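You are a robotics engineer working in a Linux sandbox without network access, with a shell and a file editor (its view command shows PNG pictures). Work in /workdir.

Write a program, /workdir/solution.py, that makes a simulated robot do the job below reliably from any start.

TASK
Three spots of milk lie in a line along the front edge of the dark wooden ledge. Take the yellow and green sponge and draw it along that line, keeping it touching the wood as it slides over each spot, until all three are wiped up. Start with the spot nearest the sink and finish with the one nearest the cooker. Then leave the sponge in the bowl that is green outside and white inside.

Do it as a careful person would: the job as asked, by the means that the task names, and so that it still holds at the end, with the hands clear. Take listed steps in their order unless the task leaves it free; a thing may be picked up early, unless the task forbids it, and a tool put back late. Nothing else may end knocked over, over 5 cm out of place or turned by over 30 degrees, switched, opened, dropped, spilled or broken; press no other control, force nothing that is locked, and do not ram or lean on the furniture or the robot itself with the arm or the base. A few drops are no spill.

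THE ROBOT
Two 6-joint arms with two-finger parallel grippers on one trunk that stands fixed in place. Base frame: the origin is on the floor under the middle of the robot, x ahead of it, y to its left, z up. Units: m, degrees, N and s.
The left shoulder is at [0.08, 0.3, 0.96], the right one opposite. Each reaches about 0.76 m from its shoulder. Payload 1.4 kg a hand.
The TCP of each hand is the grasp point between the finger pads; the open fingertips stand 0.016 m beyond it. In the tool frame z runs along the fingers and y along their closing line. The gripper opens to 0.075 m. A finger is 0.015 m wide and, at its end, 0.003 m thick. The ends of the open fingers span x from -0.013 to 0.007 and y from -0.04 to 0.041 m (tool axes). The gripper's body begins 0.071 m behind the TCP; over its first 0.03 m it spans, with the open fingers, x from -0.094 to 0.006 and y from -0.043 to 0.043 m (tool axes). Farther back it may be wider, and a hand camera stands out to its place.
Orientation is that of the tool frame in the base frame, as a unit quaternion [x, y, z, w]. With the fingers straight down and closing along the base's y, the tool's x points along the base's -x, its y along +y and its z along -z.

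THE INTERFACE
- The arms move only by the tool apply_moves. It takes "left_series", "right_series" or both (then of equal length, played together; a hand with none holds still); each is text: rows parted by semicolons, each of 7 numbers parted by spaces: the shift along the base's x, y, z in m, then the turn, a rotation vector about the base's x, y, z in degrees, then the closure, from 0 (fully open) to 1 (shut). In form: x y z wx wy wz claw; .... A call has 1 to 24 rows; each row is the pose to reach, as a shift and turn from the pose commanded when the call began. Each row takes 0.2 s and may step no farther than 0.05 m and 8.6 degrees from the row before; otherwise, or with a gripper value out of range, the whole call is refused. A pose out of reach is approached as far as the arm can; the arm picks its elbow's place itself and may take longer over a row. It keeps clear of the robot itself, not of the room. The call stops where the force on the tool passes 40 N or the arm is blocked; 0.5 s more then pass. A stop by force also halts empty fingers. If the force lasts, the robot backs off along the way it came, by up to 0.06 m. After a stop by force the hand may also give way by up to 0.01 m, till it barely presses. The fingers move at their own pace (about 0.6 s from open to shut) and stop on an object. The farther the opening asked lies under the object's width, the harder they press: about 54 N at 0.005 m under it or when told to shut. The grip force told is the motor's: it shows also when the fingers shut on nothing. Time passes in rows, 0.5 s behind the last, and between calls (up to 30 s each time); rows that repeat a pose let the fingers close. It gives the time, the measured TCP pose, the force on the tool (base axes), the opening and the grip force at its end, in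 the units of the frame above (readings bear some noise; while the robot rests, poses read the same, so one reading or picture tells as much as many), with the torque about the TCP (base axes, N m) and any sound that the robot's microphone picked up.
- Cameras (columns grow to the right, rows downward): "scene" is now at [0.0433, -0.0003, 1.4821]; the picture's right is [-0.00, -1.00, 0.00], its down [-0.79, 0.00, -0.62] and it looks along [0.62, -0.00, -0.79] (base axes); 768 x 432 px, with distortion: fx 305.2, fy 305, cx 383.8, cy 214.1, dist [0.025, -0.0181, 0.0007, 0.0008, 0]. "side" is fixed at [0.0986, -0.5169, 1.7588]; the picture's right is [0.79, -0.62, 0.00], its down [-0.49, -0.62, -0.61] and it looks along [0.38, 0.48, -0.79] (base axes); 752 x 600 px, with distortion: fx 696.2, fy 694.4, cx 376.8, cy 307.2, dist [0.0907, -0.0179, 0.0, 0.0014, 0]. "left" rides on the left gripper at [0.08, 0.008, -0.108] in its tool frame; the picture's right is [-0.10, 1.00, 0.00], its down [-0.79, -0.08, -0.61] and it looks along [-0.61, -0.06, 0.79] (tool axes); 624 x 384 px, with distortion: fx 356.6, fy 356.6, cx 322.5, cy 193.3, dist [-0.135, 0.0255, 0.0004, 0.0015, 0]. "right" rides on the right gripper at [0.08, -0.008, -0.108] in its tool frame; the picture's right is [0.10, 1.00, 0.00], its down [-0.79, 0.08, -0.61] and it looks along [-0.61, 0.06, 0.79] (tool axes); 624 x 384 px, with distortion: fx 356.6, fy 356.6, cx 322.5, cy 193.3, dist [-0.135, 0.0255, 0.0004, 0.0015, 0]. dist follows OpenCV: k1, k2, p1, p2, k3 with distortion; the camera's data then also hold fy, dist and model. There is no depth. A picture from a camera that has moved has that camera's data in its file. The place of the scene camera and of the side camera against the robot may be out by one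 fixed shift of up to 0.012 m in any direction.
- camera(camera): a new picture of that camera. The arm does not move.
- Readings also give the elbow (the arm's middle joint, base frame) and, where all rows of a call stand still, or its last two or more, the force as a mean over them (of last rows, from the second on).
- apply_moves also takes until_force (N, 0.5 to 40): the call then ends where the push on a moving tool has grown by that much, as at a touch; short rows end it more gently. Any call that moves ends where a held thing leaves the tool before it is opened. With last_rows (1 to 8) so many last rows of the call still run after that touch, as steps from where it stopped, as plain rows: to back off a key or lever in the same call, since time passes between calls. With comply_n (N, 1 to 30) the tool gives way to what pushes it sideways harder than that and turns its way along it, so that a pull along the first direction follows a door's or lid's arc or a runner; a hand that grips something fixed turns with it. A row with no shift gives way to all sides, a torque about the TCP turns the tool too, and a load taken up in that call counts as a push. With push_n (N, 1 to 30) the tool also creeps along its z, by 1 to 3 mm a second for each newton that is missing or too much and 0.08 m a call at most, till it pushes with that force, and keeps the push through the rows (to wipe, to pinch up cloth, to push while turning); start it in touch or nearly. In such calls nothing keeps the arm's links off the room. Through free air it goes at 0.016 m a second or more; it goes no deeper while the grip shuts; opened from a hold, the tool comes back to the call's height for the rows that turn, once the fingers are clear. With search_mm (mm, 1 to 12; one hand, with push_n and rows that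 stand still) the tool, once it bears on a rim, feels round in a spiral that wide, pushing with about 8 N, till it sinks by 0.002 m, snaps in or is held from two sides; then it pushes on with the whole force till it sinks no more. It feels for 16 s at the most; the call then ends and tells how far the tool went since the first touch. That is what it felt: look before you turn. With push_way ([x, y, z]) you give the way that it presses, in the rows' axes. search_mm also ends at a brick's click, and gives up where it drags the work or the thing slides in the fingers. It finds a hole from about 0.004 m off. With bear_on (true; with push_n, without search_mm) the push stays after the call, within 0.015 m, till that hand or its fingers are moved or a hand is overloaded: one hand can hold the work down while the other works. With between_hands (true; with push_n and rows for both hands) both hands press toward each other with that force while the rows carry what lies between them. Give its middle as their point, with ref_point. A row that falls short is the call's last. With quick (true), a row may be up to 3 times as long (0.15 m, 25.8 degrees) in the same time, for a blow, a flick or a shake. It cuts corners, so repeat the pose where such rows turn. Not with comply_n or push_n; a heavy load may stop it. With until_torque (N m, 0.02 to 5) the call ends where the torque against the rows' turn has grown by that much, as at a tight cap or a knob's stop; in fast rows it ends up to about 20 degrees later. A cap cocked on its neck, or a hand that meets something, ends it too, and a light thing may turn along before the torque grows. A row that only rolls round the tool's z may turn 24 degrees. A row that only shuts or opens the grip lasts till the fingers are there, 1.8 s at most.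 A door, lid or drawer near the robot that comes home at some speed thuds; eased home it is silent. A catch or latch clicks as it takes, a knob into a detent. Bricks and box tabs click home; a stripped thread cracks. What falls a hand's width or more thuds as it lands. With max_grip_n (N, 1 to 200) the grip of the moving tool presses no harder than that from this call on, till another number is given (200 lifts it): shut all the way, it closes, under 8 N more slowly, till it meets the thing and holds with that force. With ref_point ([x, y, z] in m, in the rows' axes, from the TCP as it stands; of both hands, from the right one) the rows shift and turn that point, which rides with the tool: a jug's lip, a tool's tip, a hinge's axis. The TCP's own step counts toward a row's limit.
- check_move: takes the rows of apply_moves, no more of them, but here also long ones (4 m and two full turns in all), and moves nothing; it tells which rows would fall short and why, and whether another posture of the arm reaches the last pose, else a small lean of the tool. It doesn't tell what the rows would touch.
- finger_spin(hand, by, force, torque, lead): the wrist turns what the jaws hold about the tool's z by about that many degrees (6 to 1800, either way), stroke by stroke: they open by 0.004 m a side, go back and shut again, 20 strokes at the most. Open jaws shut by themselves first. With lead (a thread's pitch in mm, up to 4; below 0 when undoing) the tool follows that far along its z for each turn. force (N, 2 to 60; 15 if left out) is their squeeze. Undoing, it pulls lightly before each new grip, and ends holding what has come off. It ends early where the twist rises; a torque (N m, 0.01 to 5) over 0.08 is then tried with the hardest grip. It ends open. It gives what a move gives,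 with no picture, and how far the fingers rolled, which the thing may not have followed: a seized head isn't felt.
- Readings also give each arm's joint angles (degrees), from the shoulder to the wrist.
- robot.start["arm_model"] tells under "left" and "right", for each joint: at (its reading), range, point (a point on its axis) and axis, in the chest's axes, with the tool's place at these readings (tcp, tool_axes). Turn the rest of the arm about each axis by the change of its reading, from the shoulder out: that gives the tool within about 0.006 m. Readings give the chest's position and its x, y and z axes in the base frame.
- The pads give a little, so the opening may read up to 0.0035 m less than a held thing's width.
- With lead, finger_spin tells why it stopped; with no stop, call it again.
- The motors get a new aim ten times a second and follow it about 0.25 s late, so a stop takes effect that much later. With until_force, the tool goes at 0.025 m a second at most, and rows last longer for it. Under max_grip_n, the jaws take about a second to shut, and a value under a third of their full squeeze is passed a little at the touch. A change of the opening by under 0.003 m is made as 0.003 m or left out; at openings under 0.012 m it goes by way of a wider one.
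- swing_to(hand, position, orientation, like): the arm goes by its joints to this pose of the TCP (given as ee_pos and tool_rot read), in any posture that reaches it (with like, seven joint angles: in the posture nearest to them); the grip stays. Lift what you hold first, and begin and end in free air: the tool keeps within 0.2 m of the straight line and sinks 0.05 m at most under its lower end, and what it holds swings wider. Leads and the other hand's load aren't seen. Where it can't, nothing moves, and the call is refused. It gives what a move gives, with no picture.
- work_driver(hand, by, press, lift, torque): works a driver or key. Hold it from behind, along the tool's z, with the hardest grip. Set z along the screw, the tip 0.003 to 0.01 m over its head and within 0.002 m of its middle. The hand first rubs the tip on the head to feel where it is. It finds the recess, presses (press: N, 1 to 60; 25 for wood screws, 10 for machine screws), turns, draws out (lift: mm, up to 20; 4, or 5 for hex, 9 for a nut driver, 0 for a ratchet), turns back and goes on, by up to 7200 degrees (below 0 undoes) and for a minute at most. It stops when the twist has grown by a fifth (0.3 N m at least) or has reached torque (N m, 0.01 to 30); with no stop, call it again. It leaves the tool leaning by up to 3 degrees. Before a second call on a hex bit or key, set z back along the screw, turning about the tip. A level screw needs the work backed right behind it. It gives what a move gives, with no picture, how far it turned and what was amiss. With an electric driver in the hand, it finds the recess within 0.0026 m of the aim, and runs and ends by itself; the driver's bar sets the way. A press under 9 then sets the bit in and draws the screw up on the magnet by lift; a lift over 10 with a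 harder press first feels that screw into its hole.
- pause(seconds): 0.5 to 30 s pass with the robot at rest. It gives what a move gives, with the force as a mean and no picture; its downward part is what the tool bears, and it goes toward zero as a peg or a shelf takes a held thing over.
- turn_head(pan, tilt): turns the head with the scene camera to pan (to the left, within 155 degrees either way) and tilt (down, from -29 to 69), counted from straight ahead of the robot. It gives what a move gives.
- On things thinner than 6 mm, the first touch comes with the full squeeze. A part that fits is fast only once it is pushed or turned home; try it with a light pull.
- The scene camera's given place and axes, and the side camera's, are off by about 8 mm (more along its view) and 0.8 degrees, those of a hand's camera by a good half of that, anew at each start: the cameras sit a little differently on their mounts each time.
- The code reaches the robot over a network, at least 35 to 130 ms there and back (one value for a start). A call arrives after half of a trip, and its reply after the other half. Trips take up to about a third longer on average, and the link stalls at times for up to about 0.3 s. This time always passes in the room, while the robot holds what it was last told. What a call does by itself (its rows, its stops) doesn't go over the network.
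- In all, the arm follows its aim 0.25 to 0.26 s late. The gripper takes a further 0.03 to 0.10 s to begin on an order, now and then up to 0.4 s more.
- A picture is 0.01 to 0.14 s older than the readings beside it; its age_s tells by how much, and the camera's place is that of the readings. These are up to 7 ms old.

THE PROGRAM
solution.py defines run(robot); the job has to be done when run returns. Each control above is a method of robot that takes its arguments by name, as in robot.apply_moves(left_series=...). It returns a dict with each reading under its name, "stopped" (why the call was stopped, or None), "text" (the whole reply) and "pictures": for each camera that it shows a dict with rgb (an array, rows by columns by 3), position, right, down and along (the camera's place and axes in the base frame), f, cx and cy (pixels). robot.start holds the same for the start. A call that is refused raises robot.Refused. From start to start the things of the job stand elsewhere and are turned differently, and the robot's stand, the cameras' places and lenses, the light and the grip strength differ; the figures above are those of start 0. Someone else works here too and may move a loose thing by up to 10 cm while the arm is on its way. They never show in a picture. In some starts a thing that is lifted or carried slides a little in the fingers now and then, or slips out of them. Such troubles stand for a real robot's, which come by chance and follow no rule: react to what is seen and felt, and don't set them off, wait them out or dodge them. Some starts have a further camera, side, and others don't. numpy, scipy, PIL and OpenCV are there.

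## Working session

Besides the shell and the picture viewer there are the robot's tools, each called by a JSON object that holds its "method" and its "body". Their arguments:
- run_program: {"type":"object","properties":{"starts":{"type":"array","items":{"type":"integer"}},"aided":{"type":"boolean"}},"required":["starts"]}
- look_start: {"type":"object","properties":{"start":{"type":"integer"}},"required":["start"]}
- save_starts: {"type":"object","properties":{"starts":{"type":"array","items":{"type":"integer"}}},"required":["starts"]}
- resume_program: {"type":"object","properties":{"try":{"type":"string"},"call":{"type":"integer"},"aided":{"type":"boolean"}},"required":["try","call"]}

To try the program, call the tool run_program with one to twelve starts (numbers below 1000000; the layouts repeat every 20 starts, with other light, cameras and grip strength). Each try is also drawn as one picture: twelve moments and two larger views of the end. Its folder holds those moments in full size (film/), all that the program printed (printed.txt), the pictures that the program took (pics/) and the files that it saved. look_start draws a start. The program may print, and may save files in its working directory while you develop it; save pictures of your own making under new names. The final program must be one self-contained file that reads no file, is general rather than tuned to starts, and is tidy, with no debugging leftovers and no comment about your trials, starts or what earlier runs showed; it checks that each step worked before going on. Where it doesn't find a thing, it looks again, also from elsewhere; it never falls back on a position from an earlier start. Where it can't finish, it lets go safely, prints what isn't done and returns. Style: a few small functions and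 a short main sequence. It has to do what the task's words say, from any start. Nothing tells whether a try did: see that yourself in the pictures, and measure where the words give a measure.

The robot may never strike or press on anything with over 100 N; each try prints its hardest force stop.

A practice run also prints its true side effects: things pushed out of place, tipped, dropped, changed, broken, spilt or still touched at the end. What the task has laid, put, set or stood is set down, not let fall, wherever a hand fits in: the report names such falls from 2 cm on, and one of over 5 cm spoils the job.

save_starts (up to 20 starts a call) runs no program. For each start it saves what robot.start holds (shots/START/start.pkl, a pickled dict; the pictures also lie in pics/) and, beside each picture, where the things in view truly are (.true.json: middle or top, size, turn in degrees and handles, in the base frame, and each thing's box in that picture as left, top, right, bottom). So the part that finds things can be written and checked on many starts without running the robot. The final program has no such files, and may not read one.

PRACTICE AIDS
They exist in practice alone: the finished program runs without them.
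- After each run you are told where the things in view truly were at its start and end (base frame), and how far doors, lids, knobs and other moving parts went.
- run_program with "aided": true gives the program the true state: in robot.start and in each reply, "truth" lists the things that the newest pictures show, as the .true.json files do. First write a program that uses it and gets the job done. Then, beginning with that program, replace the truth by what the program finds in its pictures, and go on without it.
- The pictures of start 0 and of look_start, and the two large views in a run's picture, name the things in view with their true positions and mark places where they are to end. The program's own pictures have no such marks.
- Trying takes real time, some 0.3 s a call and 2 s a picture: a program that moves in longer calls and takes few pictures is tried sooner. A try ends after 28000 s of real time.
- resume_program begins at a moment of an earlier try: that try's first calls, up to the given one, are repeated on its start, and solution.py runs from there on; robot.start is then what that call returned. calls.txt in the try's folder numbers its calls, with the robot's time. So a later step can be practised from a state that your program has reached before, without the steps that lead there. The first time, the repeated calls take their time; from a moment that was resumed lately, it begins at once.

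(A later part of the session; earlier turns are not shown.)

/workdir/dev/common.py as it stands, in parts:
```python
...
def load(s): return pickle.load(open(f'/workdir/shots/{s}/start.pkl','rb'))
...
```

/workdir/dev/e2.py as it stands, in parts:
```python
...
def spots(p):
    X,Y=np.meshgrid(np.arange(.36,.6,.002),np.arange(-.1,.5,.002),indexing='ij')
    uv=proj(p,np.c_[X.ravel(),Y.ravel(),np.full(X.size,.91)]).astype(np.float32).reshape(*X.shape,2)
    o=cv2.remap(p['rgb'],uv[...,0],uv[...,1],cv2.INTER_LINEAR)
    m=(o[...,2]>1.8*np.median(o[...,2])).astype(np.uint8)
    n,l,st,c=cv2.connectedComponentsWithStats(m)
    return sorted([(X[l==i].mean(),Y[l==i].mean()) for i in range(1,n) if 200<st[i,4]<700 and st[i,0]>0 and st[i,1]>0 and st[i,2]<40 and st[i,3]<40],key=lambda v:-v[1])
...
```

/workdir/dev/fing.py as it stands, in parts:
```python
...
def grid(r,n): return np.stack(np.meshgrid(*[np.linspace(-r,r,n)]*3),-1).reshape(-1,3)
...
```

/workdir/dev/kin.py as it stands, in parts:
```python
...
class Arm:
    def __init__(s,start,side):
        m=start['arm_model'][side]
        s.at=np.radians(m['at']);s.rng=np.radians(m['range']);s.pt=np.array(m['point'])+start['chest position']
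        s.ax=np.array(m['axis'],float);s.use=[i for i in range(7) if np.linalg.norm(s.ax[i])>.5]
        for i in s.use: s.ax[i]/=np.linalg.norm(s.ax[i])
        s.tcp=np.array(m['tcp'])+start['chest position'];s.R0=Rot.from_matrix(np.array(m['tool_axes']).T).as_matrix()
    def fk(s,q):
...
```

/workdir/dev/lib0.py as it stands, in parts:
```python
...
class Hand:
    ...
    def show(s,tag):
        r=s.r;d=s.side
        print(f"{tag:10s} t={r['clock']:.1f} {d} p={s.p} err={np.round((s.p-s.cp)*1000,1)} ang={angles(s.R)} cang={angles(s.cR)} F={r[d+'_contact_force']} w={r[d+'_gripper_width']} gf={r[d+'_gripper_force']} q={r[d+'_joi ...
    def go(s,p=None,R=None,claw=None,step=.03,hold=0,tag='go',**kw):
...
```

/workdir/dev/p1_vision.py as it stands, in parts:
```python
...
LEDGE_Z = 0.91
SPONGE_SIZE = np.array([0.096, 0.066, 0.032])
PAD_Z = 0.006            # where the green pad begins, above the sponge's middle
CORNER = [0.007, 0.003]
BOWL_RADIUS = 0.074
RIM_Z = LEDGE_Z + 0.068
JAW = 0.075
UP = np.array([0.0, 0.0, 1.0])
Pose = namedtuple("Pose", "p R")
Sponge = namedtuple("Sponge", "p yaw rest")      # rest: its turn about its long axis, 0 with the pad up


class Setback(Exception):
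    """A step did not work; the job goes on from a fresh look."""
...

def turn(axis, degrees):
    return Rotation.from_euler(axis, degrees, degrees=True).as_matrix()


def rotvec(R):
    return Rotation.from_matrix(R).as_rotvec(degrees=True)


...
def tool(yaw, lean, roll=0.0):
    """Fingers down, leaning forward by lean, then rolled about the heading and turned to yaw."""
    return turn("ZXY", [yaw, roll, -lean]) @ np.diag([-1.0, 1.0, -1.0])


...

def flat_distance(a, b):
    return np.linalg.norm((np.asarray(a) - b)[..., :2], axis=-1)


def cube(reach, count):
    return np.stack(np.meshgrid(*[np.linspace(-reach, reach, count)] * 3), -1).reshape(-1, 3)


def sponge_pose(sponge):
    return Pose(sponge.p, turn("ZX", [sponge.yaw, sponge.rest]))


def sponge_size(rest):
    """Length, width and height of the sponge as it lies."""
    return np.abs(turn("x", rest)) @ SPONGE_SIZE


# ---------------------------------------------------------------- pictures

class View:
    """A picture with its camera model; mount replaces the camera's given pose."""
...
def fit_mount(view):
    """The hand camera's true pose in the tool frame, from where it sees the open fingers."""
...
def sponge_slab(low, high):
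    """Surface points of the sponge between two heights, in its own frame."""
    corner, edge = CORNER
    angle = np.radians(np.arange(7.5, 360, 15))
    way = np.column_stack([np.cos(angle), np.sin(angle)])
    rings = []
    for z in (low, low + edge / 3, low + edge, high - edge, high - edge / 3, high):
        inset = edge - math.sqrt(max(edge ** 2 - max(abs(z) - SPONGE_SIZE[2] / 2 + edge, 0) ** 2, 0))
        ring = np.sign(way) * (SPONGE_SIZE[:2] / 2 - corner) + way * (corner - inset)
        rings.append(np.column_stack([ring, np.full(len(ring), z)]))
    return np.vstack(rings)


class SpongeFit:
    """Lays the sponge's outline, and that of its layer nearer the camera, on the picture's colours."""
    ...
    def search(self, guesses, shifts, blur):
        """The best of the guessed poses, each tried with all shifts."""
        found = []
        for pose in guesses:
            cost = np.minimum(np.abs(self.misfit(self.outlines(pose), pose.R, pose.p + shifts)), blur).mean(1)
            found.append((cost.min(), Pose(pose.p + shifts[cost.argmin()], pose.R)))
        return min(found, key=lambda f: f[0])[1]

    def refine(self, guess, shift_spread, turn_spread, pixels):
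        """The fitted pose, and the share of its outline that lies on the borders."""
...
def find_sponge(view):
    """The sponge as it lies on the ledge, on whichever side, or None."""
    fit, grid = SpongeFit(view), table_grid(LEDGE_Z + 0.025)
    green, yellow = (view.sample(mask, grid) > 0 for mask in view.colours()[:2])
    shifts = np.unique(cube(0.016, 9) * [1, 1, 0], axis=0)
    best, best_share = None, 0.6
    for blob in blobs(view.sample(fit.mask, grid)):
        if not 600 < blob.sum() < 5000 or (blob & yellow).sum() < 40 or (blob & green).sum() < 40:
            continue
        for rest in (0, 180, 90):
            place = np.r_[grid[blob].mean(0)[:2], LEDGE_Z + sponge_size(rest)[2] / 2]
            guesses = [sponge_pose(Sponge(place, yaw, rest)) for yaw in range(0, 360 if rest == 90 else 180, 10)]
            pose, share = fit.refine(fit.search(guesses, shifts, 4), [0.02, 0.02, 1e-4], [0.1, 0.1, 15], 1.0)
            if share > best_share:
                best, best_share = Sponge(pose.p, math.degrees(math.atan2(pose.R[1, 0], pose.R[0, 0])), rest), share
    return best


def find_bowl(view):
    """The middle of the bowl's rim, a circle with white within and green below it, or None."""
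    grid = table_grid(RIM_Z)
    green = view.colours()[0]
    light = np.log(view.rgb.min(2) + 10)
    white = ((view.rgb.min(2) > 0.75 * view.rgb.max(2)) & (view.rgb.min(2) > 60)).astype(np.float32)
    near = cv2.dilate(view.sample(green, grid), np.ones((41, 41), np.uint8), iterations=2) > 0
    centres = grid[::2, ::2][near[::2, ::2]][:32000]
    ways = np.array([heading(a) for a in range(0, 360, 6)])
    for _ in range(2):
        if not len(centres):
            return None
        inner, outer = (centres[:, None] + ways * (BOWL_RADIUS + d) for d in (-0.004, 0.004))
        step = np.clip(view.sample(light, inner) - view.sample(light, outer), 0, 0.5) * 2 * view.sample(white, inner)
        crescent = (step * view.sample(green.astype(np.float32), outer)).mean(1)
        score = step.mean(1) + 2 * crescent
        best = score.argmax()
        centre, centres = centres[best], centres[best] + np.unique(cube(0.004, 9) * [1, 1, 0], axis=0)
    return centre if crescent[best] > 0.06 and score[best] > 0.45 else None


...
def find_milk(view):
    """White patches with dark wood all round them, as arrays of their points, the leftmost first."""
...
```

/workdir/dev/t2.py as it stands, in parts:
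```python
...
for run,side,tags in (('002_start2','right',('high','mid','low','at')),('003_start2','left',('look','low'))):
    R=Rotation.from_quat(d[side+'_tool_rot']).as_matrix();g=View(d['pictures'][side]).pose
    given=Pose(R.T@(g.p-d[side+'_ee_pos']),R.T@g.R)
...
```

View /workdir/dev/v.png

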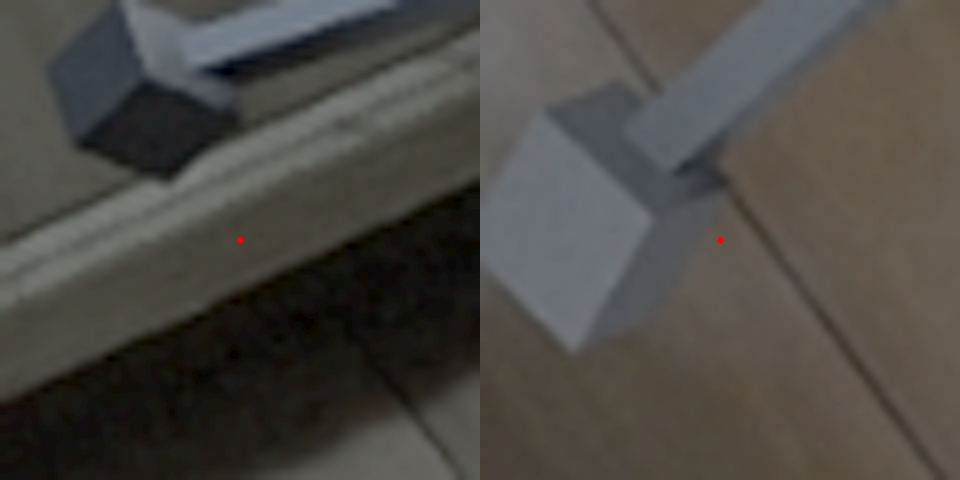

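```bash
cd /workdir/dev; python - <<'E'
s=open('p1_vision.py').read()
s=s.replace("np.array([0.096, 0.066, 0.032])","np.array([0.098, 0.066, 0.035])").replace("PAD_Z = 0.006            #","PAD_Z = 0.0085           #").replace("CORNER = [0.007, 0.003]\n","").replace("corner, edge = CORNER","corner, edge = 0.008, 0.003")
s=s.replace('''Sponge = namedtuple("Sponge", "p yaw rest")      # rest: its turn about its long axis, 0 with the pad up
''','''Sponge = namedtuple("Sponge", "p yaw rest")      # p: on the ledge under its middle; rest: its roll, 0 with the pad up
''')
s=s.replace('''def turn(axis, degrees):
    return Rotation.from_euler(axis, degrees, degrees=True).as_matrix()
''','''def turn(axes, *degrees):
    """Rotations about the named axes; the angles may be arrays."""
    angles = np.stack(np.broadcast_arrays(*degrees), -1)
    flat = Rotation.from_euler(axes, angles.reshape(-1, len(axes)), degrees=True).as_matrix()
    return flat.reshape(angles.shape[:-1] + (3, 3))
''')
s=s.replace('''    return turn("ZXY", [yaw, roll, -lean]) @ np.diag([-1.0, 1.0, -1.0])
''','''    return turn("ZXY", yaw, roll, -lean) * [-1, 1, -1]


def tool_angles(R):
    yaw, roll, back = Rotation.from_matrix(R * [-1, 1, -1]).as_euler("ZXY", degrees=True)
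    return np.array([yaw, -back, roll])


def rotate(R, v):
    return np.einsum("...ij,...j->...i", R, v)


def moved(pose, shift):
    return Pose(pose.p + shift, pose.R)
''')
s=s.replace('''    return Pose(sponge.p, turn("ZX", [sponge.yaw, sponge.rest]))''','''    return Pose(sponge.p + UP * sponge_size(sponge.rest)[2] / 2, turn("ZX", sponge.yaw, sponge.rest))''')
s=s.replace('''            place = np.r_[grid[blob].mean(0)[:2], LEDGE_Z + sponge_size(rest)[2] / 2]''','''            place = on_ledge(grid[blob].mean(0))''')
s=s.replace('''Sponge(pose.p, math.degrees(math.atan2(pose.R[1, 0], pose.R[0, 0])), rest), share''','''Sponge(on_ledge(pose.p), bearing(pose.R[:, 0]), rest), share''')
s=s.replace('''def flat_distance(a, b):''','''def bearing(way):
    return math.degrees(math.atan2(way[1], way[0]))


def on_ledge(point):
    return np.array([point[0], point[1], LEDGE_Z])


def flat_distance(a, b):''')
s=s.replace('''def find_bowl(view):''','''def track_sponge(view, pose):
    """How far sideways of this pose the head camera sees the sponge, or None if too little of it shows."""
    fit = SpongeFit(view)
    guess = fit.search([pose], np.unique(cube(0.04, 21) * [1, 1, 0], axis=0), 3)
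    seen, share = fit.refine(guess, [0.01, 0.01, 1e-4], [1, 1, 3], 1.0)
    return (seen.p - pose.p) * [1, 1, 0] if share > 0.45 else None


def find_bowl(view):''')
open('p1_vision.py','w').write(s)
E
cat > p2_arm.py <<'E'


# ---------------------------------------------------------------- the arms

# Balls (x, y, z, radius) in the tool frame that cover the open hand: first its fingertips, last its camera.
HAND = np.array([(x, side * y, z, r) for x, y, z, r in [
    (0.007, 0.040, 0.016, 0), (-0.013, 0.040, 0.016, 0), (0.006, 0.046, -0.012, 0), (0.006, 0.054, -0.03, 0),
    (0.006, 0.062, -0.05, 0), (0.006, 0.062, -0.07, 0), (-0.035, 0.045, -0.02, 0), (-0.06, 0.055, -0.05, 0),
    (-0.094, 0.062, -0.075, 0), (0.04, 0, -0.12, 0.01), (0.092, 0.008, -0.124, 0.018)] for side in (1, -1)])
FINGER_GREY = np.array([(0.006, y, z) for y in (-0.048, -0.044, 0.044, 0.048) for z in np.linspace(-0.05, -0.03, 8)])


def bowl_gap(points, bowl, hollow=False):
    """How far the points are from the bowl, taken as a half ball."""
    out, up = flat_distance(points, bowl), points[..., 2] - RIM_Z
    wall = np.hypot(out, up) - BOWL_RADIUS
    if hollow:
        return np.where(up > 0, np.hypot(out - BOWL_RADIUS, up), np.abs(wall))
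    return np.where(up > 0, np.hypot(np.maximum(out - BOWL_RADIUS, 0), up), wall)


class Arm:
    """One arm. Poses are given as the head camera sees the room; offset and twist lead from there to the readings."""

    def __init__(self, robot, side):
        self.robot, self.side, self.reply = robot, side, robot.start
        self.offset, self.twist = np.zeros(3), np.eye(3)
        self.aim, self.claw, self.held = self.reading, 0.0, None
        self.learn_links(robot.start["arm_model"][side], np.array(robot.start["chest position"]))
        picture = robot.start["pictures"].get(side) or self.picture()
        given, hand = View(picture).pose, self.reading
        self.mount = fit_mount(View(picture, Pose(hand.R.T @ (given.p - hand.p), hand.R.T @ given.R)))
        self.home = Pose(np.array([0.25, 0.48, 1.02]), tool(30, 20)) if side == "left" else \
            Pose(np.array([0.27, -0.40, 1.02]), tool(-10, 20))

    def learn_links(self, model, chest):
        point, swing_axis = np.array(model["point"]) + chest, np.array(model["axis"][5])
        hand = Pose(np.array(model["tcp"]) + chest, np.array(model["tool_axes"]).T)
        wrist = point[5] + swing_axis * ((point[6] - point[5]) @ swing_axis)
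        self.base, self.shoulder = np.r_[point[0, :2], point[1, 2]], flat_distance(point[0], point[1])
        self.links = np.linalg.norm([point[3] - point[1], point[4] - point[3], wrist - point[4]], axis=1)
        self.wrist = hand.R.T @ (wrist - hand.p)
        at, limits = (np.array(model[key])[[1, 3, 4, 5, 6]] for key in ("at", "range"))
        self.limits = limits + (self.joints(hand)[0] - at)[:, None]

    def joints(self, pose):
        """Angles of the five joints beyond the first, and how much the arm lacks of full stretch."""
        upper, fore, last = self.links
        wrist = pose.p + rotate(pose.R, self.wrist) - self.base
        far = np.hypot(wrist[..., 0], wrist[..., 1])
        out, x, z = wrist * [1, 1, 0] / far[..., None], pose.R[..., 0], pose.R[..., 2]
        pitch = np.arctan2((z * out).sum(-1), -z[..., 2])
        swing = np.arcsin(np.clip((z * np.cross(UP, out)).sum(-1), -1, 1))
        roll = np.arccos(np.clip(-(x * out).sum(-1) * np.cos(pitch) - x[..., 2] * np.sin(pitch), -1, 1))
        r, h = far - self.shoulder - last * np.sin(pitch), wrist[..., 2] + last * np.cos(pitch)
        bend = np.arccos(np.clip((r * r + h * h - upper ** 2 - fore ** 2) / (2 * upper * fore), -1, 1))
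        lift = np.arctan2(r, h) - np.arctan2(fore * np.sin(bend), upper + fore * np.cos(bend))
        angles = np.stack(np.broadcast_arrays(lift, bend, np.pi - pitch - lift - bend, swing, roll), -1)
        return np.degrees(angles), upper + fore - np.hypot(r, h)

    def inward(self, point):
        way = (self.base - point) * [1, 1, 0]
        return way / np.linalg.norm(way, axis=-1, keepdims=True)

    def room(self, pose, bowl, hollow=False, floor=None):
        """What these poses have to spare, in metres, of reach and of clearance; below zero they won't do."""
        angles, slack = self.joints(self.as_read(pose))
        spare = np.minimum(angles - self.limits[:, 0], self.limits[:, 1] - angles).min(-1) - 3
        points = pose.p[..., None, :] + HAND[:, :3] @ np.swapaxes(pose.R, -1, -2)
        heights = points[..., 2] - HAND[:, 3]
        clear = heights[..., -2:].min(-1) - LEDGE_Z - 0.008 if floor is None else heights.min(-1) - floor
        if bowl is not None:
            clear = np.minimum(clear, (bowl_gap(points, bowl, hollow) - HAND[:, 3]).min(-1))
        return np.minimum(np.minimum(slack - 0.005, spare * 0.002), clear)

    @property
    def reading(self):
        return Pose(np.array(self.reply[self.side + "_ee_pos"]),
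                    Rotation.from_quat(self.reply[self.side + "_tool_rot"]).as_matrix())

    @property
    def pose(self):
        return Pose(self.reading.p - self.offset, self.twist @ self.reading.R)

    @property
    def gripping(self):
        return self.reply[self.side + "_gripper_force"] > 2 and self.reply[self.side + "_gripper_width"] > 0.008

    def as_read(self, pose):
        return Pose(pose.p + self.offset, self.twist.T @ pose.R)

    def picture(self):
        return self.robot.camera(camera=self.side)["pictures"][self.side]

    def play(self, poses):
        """Sends readings' poses as rows; a stop or a lost sponge is a setback."""
        for first in range(0, len(poses), 22):
            part = poses[first:first + 22]
            rows = [np.r_[pose.p - self.aim.p, rotvec(pose.R @ self.aim.R.T), self.claw] for pose in part]
            series = "; ".join(" ".join(f"{value:.5f}" for value in row) for row in rows)
            self.reply = self.robot.apply_moves(**{self.side + "_series": series})
            self.aim = self.reading if self.reply["stopped"] else part[-1]
            if self.held and not self.gripping:
                self.held = None
                raise Setback("the sponge slipped out of the fingers")
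            if self.reply["stopped"]:
                raise Setback(self.reply["stopped"])

    def move(self, *goals, step=0.03):
        corners = [self.aim] + [self.as_read(goal) for goal in goals]
        self.play([pose for a, b in zip(corners, corners[1:]) for pose in between(a, b, step)])

    def settle(self, goal, step=0.015):
        """Moves to the goal and makes up for what the soft joints leave it short by."""
        self.move(goal, step=step)
        goal = self.as_read(goal)
        for _ in range(3):
            miss = goal.p - self.reading.p
            if np.linalg.norm(miss) < 0.002 or np.linalg.norm(self.aim.p + miss - goal.p) > 0.02:
                break
            self.play([moved(self.aim, miss)] * 2)

    def travel(self, goal, bowl, floor):
        """Moves to the goal by the shortest way that is within reach and clear of the bowl and the floor height."""
        start = self.pose

        def detours(pose):
            return [[]] + [[moved(pose, UP * up + self.inward(pose.p) * back)]
                           for up, back in ((0.03, 0.04), (0, 0.08), (0.05, 0.1), (0.03, 0.16))]

        def merit(way):
            corners = [start] + way
            poses = Pose(*map(np.array, zip(*(p for a, b in zip(corners, corners[1:]) for p in between(a, b, 0.015)))))
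            room = self.room(poses, bowl, floor=floor)
            if self.held and bowl is not None:
                room = np.minimum(room, bowl_gap(held_corners(poses, self.held), bowl).min(-1))
            return -np.maximum(0.015 - room, 0).sum() - 0.002 * len(room)

        self.move(*max((a + b + [goal] for a in detours(start) for b in detours(goal)), key=merit))

    def set_jaws(self, width):
        self.claw = 1 - width / JAW
        self.play([self.aim] * 3)

    def sight(self, sponge, reach):
        """Sees the sponge with the hand camera, and so learns where the hand truly is."""
        lying, hand = sponge_pose(sponge), self.pose
        fit = SpongeFit(View(self.picture(), self.mount), FINGER_GREY)
        guess = Pose(hand.R.T @ (lying.p - hand.p), hand.R.T @ lying.R)
        seen, share = fit.refine(fit.search([guess], cube(reach, 15), 15), [0.02] * 3, [4] * 3, 1.5)
        R = lying.R @ seen.R.T
        offset, twist = self.reading.p - lying.p + R @ seen.p, R @ self.reading.R.T
        if share < 0.55 or np.linalg.norm(rotvec(twist)) > 12 or np.linalg.norm(offset) > 0.06:
            raise Setback("the sponge does not lie where it was seen")
        self.offset, self.twist = offset, twist


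def between(a, b, step):
    """Poses from a (left out) to b, close enough to be rows."""
    first, last = tool_angles(a.R), tool_angles(b.R)
    count = max(1, math.ceil(np.linalg.norm(b.p - a.p) / step), math.ceil(np.abs(last - first).sum() / 7))
    shares = np.arange(1, count + 1)[:, None] / count
    return [Pose(*pair) for pair in zip(a.p + (b.p - a.p) * shares, tool(*(first + (last - first) * shares).T))]
E
cat > p3_plan.py <<'E'


# ---------------------------------------------------------------- choosing grips and places

LIFT = 0.03
Grip = namedtuple("Grip", "p R cost")            # the tool's pose against the lying sponge; arrays hold many
Held = namedtuple("Held", "grip sponge")         # with the sponge as it lay when it was taken


def make_grips():
    lean, roll, back = np.array(list(itertools.product(
        (0, 10, 18, 24, 30, 34, 38, 42, 45), (0, -5, 5, -10, 10, -14, 14), (0, 0.01, 0.02)))).T
    R = tool(0, lean, roll)
    height = 0.007 - np.abs(roll) * 0.0003 - (R[:, 2] @ HAND[:4, :3].T).min(1)
    cost = np.abs(roll) / 8 + back / 0.025 + np.abs(lean - 28) / 60 + np.maximum(lean - 38, 0) / 12
    return Grip(np.column_stack([-0.004 - back, 0 * back, height]), R, cost)


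GRIPS = make_grips()
UPRIGHT = np.abs(GRIPS.R[:, 2, 1]) < 0.1         # grips whose jaws are nearly level


def nth(grips, index):
    return Grip(*(field[index] for field in grips))


def hand_at(grip, place, yaw, pitch=0.0):
    """The tool's pose that has the sponge over this place, its far end raised by pitch."""
    R, middle = turn("ZY", yaw, -pitch), UP * SPONGE_SIZE[2] / 2
    return Pose(place + middle + rotate(R, grip.p - middle), R @ grip.R)


def held_sponge(hand, held):
    """The pose of the held sponge's middle."""
    R = hand.R @ held.grip.R.T
    return Pose(hand.p + rotate(R, UP * sponge_size(held.sponge.rest)[2] / 2 - held.grip.p),
                R @ turn("x", held.sponge.rest))


def held_corners(hand, held):
    pose = held_sponge(hand, held)
    return pose.p[..., None, :] + cube(0.47, 2) * SPONGE_SIZE @ np.swapaxes(pose.R, -1, -2)


def poised(grasp, rest=0):
    """Drawn back along the fingers till their tips are just over the sponge."""
    along = grasp.R[..., 2]
    return moved(grasp, along / along[..., 2:] * (sponge_size(rest)[2] - 0.001))


def raised(arm, pose, height=LIFT):
    return moved(pose, UP * height + arm.inward(pose.p) * 0.03)


def strain(room):
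    """The cost of having little room."""
    return np.where(room < 0, np.inf, 50 * np.maximum(0.025 - room, 0))


def grasp_cost(arm, grips, place, yaw, bowl, rest=0):
    """The cost of taking or laying the sponge at this place and yaw."""
    grasp = hand_at(grips, place, yaw)
    stages = grasp, poised(grasp, rest), raised(arm, poised(grasp, rest), 0.025), raised(arm, grasp)
    return grips.cost + strain(np.min([arm.room(stage, bowl) for stage in stages], axis=0))


def stroke(spots, yaw):
    """The sponge's places from before the first spot to beyond the last."""
    way = (spots[-1] - spots[0]) / np.linalg.norm(spots[-1] - spots[0])
    lead = way * (0.078 + 0.0004 * abs(yaw))
    return np.array([spots[0] - lead, *spots, spots[-1] + 0.85 * lead])


def wipe_costs(arm, grips, spots, bowl):
    """The costs of wiping with these grips, and the sponge's yaw for each row of them."""
    yaws = np.array([0, -10, -20, -30])
    rooms = [arm.room(hand_at(grips, stroke(spots, yaw)[:, None], yaw), bowl).min(0) for yaw in yaws]
    return strain(np.array(rooms)) + np.abs(yaws)[:, None] / 100, yaws


def in_bowl(grips, bowl, yaw, pitch):
    """The tool's poses with the sponge just over the rim, and with it resting in the bowl."""
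    over = bowl + UP * (0.018 + 0.0007 * pitch)
    return hand_at(grips, over, yaw, pitch), hand_at(grips, bowl - UP * 0.042, yaw, pitch)


def bowl_costs(arm, grips, bowl):
    """The costs of serving the bowl with these grips, and the sponge's yaw and pitch for each row of them."""
    ways = np.array(list(itertools.product((0, -20, 20), (0, 5, 10, 15, 20)))) + [bearing(-arm.inward(bowl)), 0]
    costs = [strain(np.min([arm.room(pose, bowl, hollow=True) for pose in in_bowl(grips, bowl, *way)], axis=0))
             + way[1] / 25 + abs(way[0] - ways[0, 0]) / 100 for way in ways]
    return np.reshape(costs, (len(ways), -1)), ways


def best_grasp(arm, scene, use_cost):
    """The cheapest way to take the sponge where it lies, as its cost, the grip and the sponge seen from that end."""
    sponge = scene.sponge
    ends = sponge._replace(yaw=(sponge.yaw + 180) % 360 - 180), \
        sponge._replace(yaw=sponge.yaw % 360 - 180, rest=-sponge.rest)
    costs = np.array([grasp_cost(arm, GRIPS, end.p, end.yaw, scene.bowl, end.rest) + use_cost for end in ends])
    end, index = np.unravel_index(costs.argmin(), costs.shape)
    return costs.min(), Held(nth(GRIPS, index), ends[end])


def handover_places(taker, use_cost, scene, origin):
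    """Free places on the ledge, with yaws, and what it costs the taker to get the sponge from each."""
    x, y, yaw = np.array(list(itertools.product(
        scene.spots[:, 0].mean() + np.array([-0.01, 0.02, 0.05, 0.08]),
        np.arange(-0.16, 0.17, 0.02), range(-50, 51, 10)))).T
    places = np.column_stack([x, y, np.full(len(x), LEDGE_Z)])
    free = flat_distance(places, scene.bowl) > 0.15
    for spot in scene.milk:
        free &= flat_distance(places, spot) > 0.105
    places, yaw = places[free], yaw[free]
    usable = np.isfinite(use_cost)
    costs = grasp_cost(taker, nth(GRIPS, usable), places[:, None], yaw[:, None], scene.bowl) + use_cost[usable]
    return places, yaw, costs.min(1, initial=np.inf) + 2 * flat_distance(places, origin)


def best_handover(giver, grip, offers, bowl):
    """The cheapest of these places that the giver can serve with this grip: cost, place and yaw."""
    places, yaws, costs = offers
    costs = costs + grasp_cost(giver, grip, places, yaws, bowl)
    if not np.isfinite(costs).any():
        return np.inf, None, None
    return costs.min(), places[costs.argmin()], yaws[costs.argmin()]
E
cat > t4.py <<'E'
import time,types
exec(open('p1_vision.py').read()+open('p2_arm.py').read()+open('p3_plan.py').read())
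from common import load,truth
Scene=namedtuple('Scene','sponge bowl spots milk')
def desc(g): return '(l%2.0f r%3.0f b%2.0f)'%(*tool_angles(g.R)[1:],-g.p[0]*1e3-4)
for s in range(20):
    d=load(s);robot=types.SimpleNamespace(start=d);L,R=Arm(robot,'left'),Arm(robot,'right');v=View(d['pictures']['scene'])
    if s==0:
        for a,p,ang,q in ((R,[0.4415,-0.0347,0.9363],[5.6,20.6,0.6],[35.7,35.4,0.0,67.7,58.5,99.6,28.6]),(L,[0.3863,-0.0433,0.9829],[6.1,33.,-0.8],[51.8,33.7,0.0,61.8,64.9,117.1,53.3])):
            j,sl=a.joints(Pose(np.array(p),tool(*ang)));print(j-a.limits[:,0]+np.array(d['arm_model'][a.side]['range'])[[1,3,4,5,6],0],sl,q)
    sp=find_sponge(v);b=find_bowl(v);m=[p.mean(0) for p in find_milk(v) if len(p)>450 and p[:,0].mean()>.4];spots=m[-1]+np.array([[0,.24,0],[0,.12,0],[0,0,0]])
    sc=Scene(sp,b,spots,spots);t0=time.time()
    wc,_=wipe_costs(L,GRIPS,spots,b);wc=np.where(UPRIGHT,wc.min(0),np.inf);bc=np.where(UPRIGHT,bowl_costs(R,GRIPS,b)[0].min(0),np.inf)
    c,h=best_grasp(L,sc,wc);row='%2d direct %.2f %s'%(s,c,desc(h.grip))
    off=handover_places(L,wc,sc,sp.p)
    for a in (L,R):
        c,h=best_grasp(a,sc,0);c2,pl,yw=best_handover(a,h.grip,off,b)
        row+=' |%s %.2f %s y%4.0f'%(a.side[0],c,desc(h.grip),h.sponge.yaw)+(' ->%.2f %s %d'%(c2,pl[:2].round(2),yw) if pl is not None and np.isfinite(c) else '')
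    i=(wc+GRIPS.cost).argmin();row+=' |wipe %.2f %s'%((wc+GRIPS.cost)[i],desc(nth(GRIPS,i)))
    c2,pl,yw=best_handover(L,nth(GRIPS,i),handover_places(R,bc,sc._replace(milk=[]),spots[2]-[0,.07,0]),b);row+=' ->%.2f %s %s'%(c2,None if pl is None else pl[:2].round(2),yw)
    i=(bc+GRIPS.cost).argmin();row+=' |bowl %.2f %s'%((bc+GRIPS.cost)[i],desc(nth(GRIPS,i)))
    print(row,'%.1fs'%(time.time()-t0))
E
python t4.py
```

```text
[35.45674166 67.6980415  58.5587034  81.01437489 28.18557795] 0.05608724030389539 [35.7, 35.4, 0.0, 67.7, 58.5, 99.6, 28.6]
[ 33.74624052  61.70870872  64.92143657 117.08970893  53.13118224] 0.04454027130663896 [51.8, 33.7, 0.0, 61.8, 64.9, 117.1, 53.3]
 0 direct inf (l-0 r  0 b 0) |l 2.26 (l38 r 14 b 0) y-115 ->2.13 [ 0.46 -0.12] -50 |r 0.03 (l30 r  0 b 0) y  65 ->0.30 [ 0.46 -0.12] -30 |wipe 0.17 (l38 r  0 b 0) ->0.64 [ 0.46 -0.06] -20.0 |bowl 0.44 (l24 r  0 b 0) 0.6s
 1 direct inf (l-0 r  0 b 0) |l inf (l-0 r  0 b 0) y  83 |r 2.92 (l30 r-10 b10) y  83 ->1.97 [ 0.48 -0.04] 0 |wipe 0.03 (l30 r  0 b 0) ->0.55 [0.48 0.02] 10.0 |bowl 0.44 (l24 r  0 b 0) 0.7s
 2 direct 0.03 (l30 r  0 b 0) |l 0.03 (l30 r  0 b 0) y   7 ->0.13 [ 0.46 -0.02] -50 |r 0.03 (l30 r  0 b 0) y   7 ->0.13 [ 0.46 -0.02] -20 |wipe 0.03 (l30 r  0 b 0) ->0.55 [0.46 0.04] 10.0 |bowl 0.44 (l24 r  0 b 0) 0.5s
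 3 direct 1.25 (l38 r  5 b 0) |l 1.25 (l38 r  5 b 0) y -89 ->0.88 [0.51 0.02] -50 |r 2.99 (l30 r-14 b 0) y  91 ->3.37 [ 0.48 -0.  ] 20 |wipe 0.03 (l30 r  0 b 0) ->0.50 [0.42 0.04] 10.0 |bowl 0.44 (l24 r  0 b 0) 0.3s
 4 direct inf (l-0 r  0 b 0) |l inf (l-0 r  0 b 0) y  75 |r inf (l-0 r  0 b 0) y  75 |wipe 0.87 (l42 r  0 b 0) ->1.58 [ 0.53 -0.06] -20.0 |bowl 0.99 (l38 r  0 b 0) 0.4s
 5 direct 0.17 (l38 r  0 b 0) |l 0.17 (l38 r  0 b 0) y  -6 ->0.26 [ 0.46 -0.06] -50 |r 0.03 (l30 r  0 b 0) y  -6 ->0.13 [ 0.46 -0.06] -20 |wipe 0.03 (l30 r  0 b 0) ->0.50 [ 0.46 -0.  ] 0.0 |bowl 0.44 (l24 r  0 b 0) 0.4s
 6 direct inf (l-0 r  0 b 0) |l 2.22 (l38 r-14 b 0) y  24 ->2.00 [ 0.47 -0.06] -40 |r 0.03 (l30 r  0 b 0) y  24 ->0.19 [ 0.47 -0.06] -20 |wipe 0.03 (l30 r  0 b 0) ->0.50 [ 0.47 -0.02] 0.0 |bowl 0.44 (l24 r  0 b 0) 0.6s
 7 direct inf (l-0 r  0 b 0) |l inf (l-0 r  0 b 0) y  66 |r 2.92 (l30 r-10 b10) y  66 ->1.93 [ 0.45 -0.  ] 10 |wipe 0.03 (l30 r  0 b 0) ->0.55 [0.45 0.04] 10.0 |bowl 0.50 (l30 r  0 b 0) 0.5s
 8 direct 1.80 (l42 r  0 b 0) |l 1.59 (l45 r  0 b 0) y  -3 ->1.36 [ 0.51 -0.06] -50 |r 0.03 (l30 r  0 b 0) y  -3 ->0.62 [ 0.51 -0.06] -20 |wipe 0.17 (l38 r  0 b 0) ->1.44 [ 0.51 -0.02] 0.0 |bowl 1.25 (l34 r  0 b 0) 0.4s
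 9 direct 0.03 (l30 r  0 b 0) |l 0.03 (l30 r  0 b 0) y  -8 ->0.08 [ 0.45 -0.02] -50 |r 0.03 (l30 r  0 b 0) y  -8 ->0.08 [ 0.45 -0.02] -20 |wipe 0.03 (l30 r  0 b 0) ->0.52 [0.45 0.02] 20.0 |bowl 0.44 (l24 r  0 b 0) 0.4s
10 direct 0.17 (l38 r  0 b 0) |l 0.17 (l38 r  0 b 0) y  -4 ->0.39 [ 0.55 -0.02] -40 |r 0.10 (l34 r  0 b 0) y  -4 ->1.34 [ 0.55 -0.02] 0 |wipe 0.17 (l38 r  0 b 0) ->2.93 [0.55 0.04] 10.0 |bowl 2.45 (l38 r  0 b10) 0.2s
11 direct 3.37 (l45 r  5 b20) |l 3.17 (l45 r  5 b20) y -68 ->2.90 [ 0.48 -0.1 ] -50 |r 2.82 (l18 r 14 b 0) y -68 ->2.33 [ 0.48 -0.1 ] -50 |wipe 0.27 (l38 r  0 b 0) ->0.68 [ 0.48 -0.06] -20.0 |bowl 0.50 (l30 r  0 b 0) 0.5s
12 direct 3.72 (l45 r -5 b20) |l 3.52 (l45 r -5 b20) y -13 ->2.80 [ 0.48 -0.08] -40 |r 0.37 (l38 r  0 b 0) y -13 ->0.49 [ 0.48 -0.06] -30 |wipe 0.10 (l34 r  0 b 0) ->0.85 [ 0.48 -0.02] -20.0 |bowl 0.73 (l38 r  0 b 0) 0.6s
13 direct 1.85 (l42 r  5 b 0) |l 1.72 (l45 r  5 b 0) y -85 ->1.81 [ 0.48 -0.04] -50 |r 1.58 (l24 r-10 b 0) y  95 ->2.05 [ 0.48 -0.06] 0 |wipe 0.03 (l30 r  0 b 0) ->0.79 [ 0.48 -0.  ] -10.0 |bowl 0.73 (l38 r  0 b 0) 0.5s
14 direct 0.33 (l38 r  0 b 0) |l 0.33 (l38 r  0 b 0) y   3 ->0.30 [ 0.49 -0.06] -50 |r 0.03 (l30 r  0 b 0) y   3 ->0.17 [ 0.49 -0.06] -20 |wipe 0.10 (l34 r  0 b 0) ->0.62 [ 0.49 -0.02] -10.0 |bowl 0.50 (l30 r  0 b 0) 0.4s
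15 direct 0.79 (l38 r -5 b 0) |l 0.79 (l38 r -5 b 0) y  26 ->0.85 [0.52 0.02] -50 |r 0.10 (l34 r  0 b 0) y  26 ->0.17 [0.49 0.02] 0 |wipe 0.03 (l30 r  0 b 0) ->0.79 [0.46 0.08] 10.0 |bowl 0.73 (l38 r  0 b 0) 0.5s
16 direct inf (l-0 r  0 b 0) |l inf (l-0 r  0 b 0) y  18 |r 0.03 (l30 r  0 b 0) y  18 ->1.74 [ 0.52 -0.12] -30 |wipe 0.93 (l42 r  0 b 0) ->1.96 [ 0.52 -0.08] -30.0 |bowl 1.37 (l38 r  0 b 0) 0.4s
17 direct 0.54 (l38 r  0 b 0) |l 0.54 (l38 r  0 b 0) y  -2 ->0.34 [ 0.48 -0.08] -40 |r 0.03 (l30 r  0 b 0) y  -2 ->0.23 [ 0.48 -0.06] -20 |wipe 0.08 (l30 r  0 b 0) ->0.55 [ 0.48 -0.02] -10.0 |bowl 0.44 (l24 r  0 b 0) 0.6s
18 direct 3.63 (l45 r  5 b20) |l 3.44 (l45 r  5 b20) y -77 ->3.24 [ 0.54 -0.06] -50 |r 1.82 (l24 r-14 b 0) y 103 |wipe 0.37 (l38 r  0 b 0) ->2.06 [ 0.54 -0.02] -10.0 |bowl 1.87 (l34 r  0 b 0) 0.4s
19 direct 1.02 (l42 r  0 b 0) |l 1.02 (l42 r  0 b 0) y -66 ->0.72 [ 0.46 -0.06] -50 |r 2.20 (l18 r-14 b 0) y 114 ->3.69 [ 0.46 -0.06] 10 |wipe 0.03 (l30 r  0 b 0) ->0.55 [ 0.46 -0.02] -20.0 |bowl 0.50 (l30 r  0 b 0) 0.5s
```

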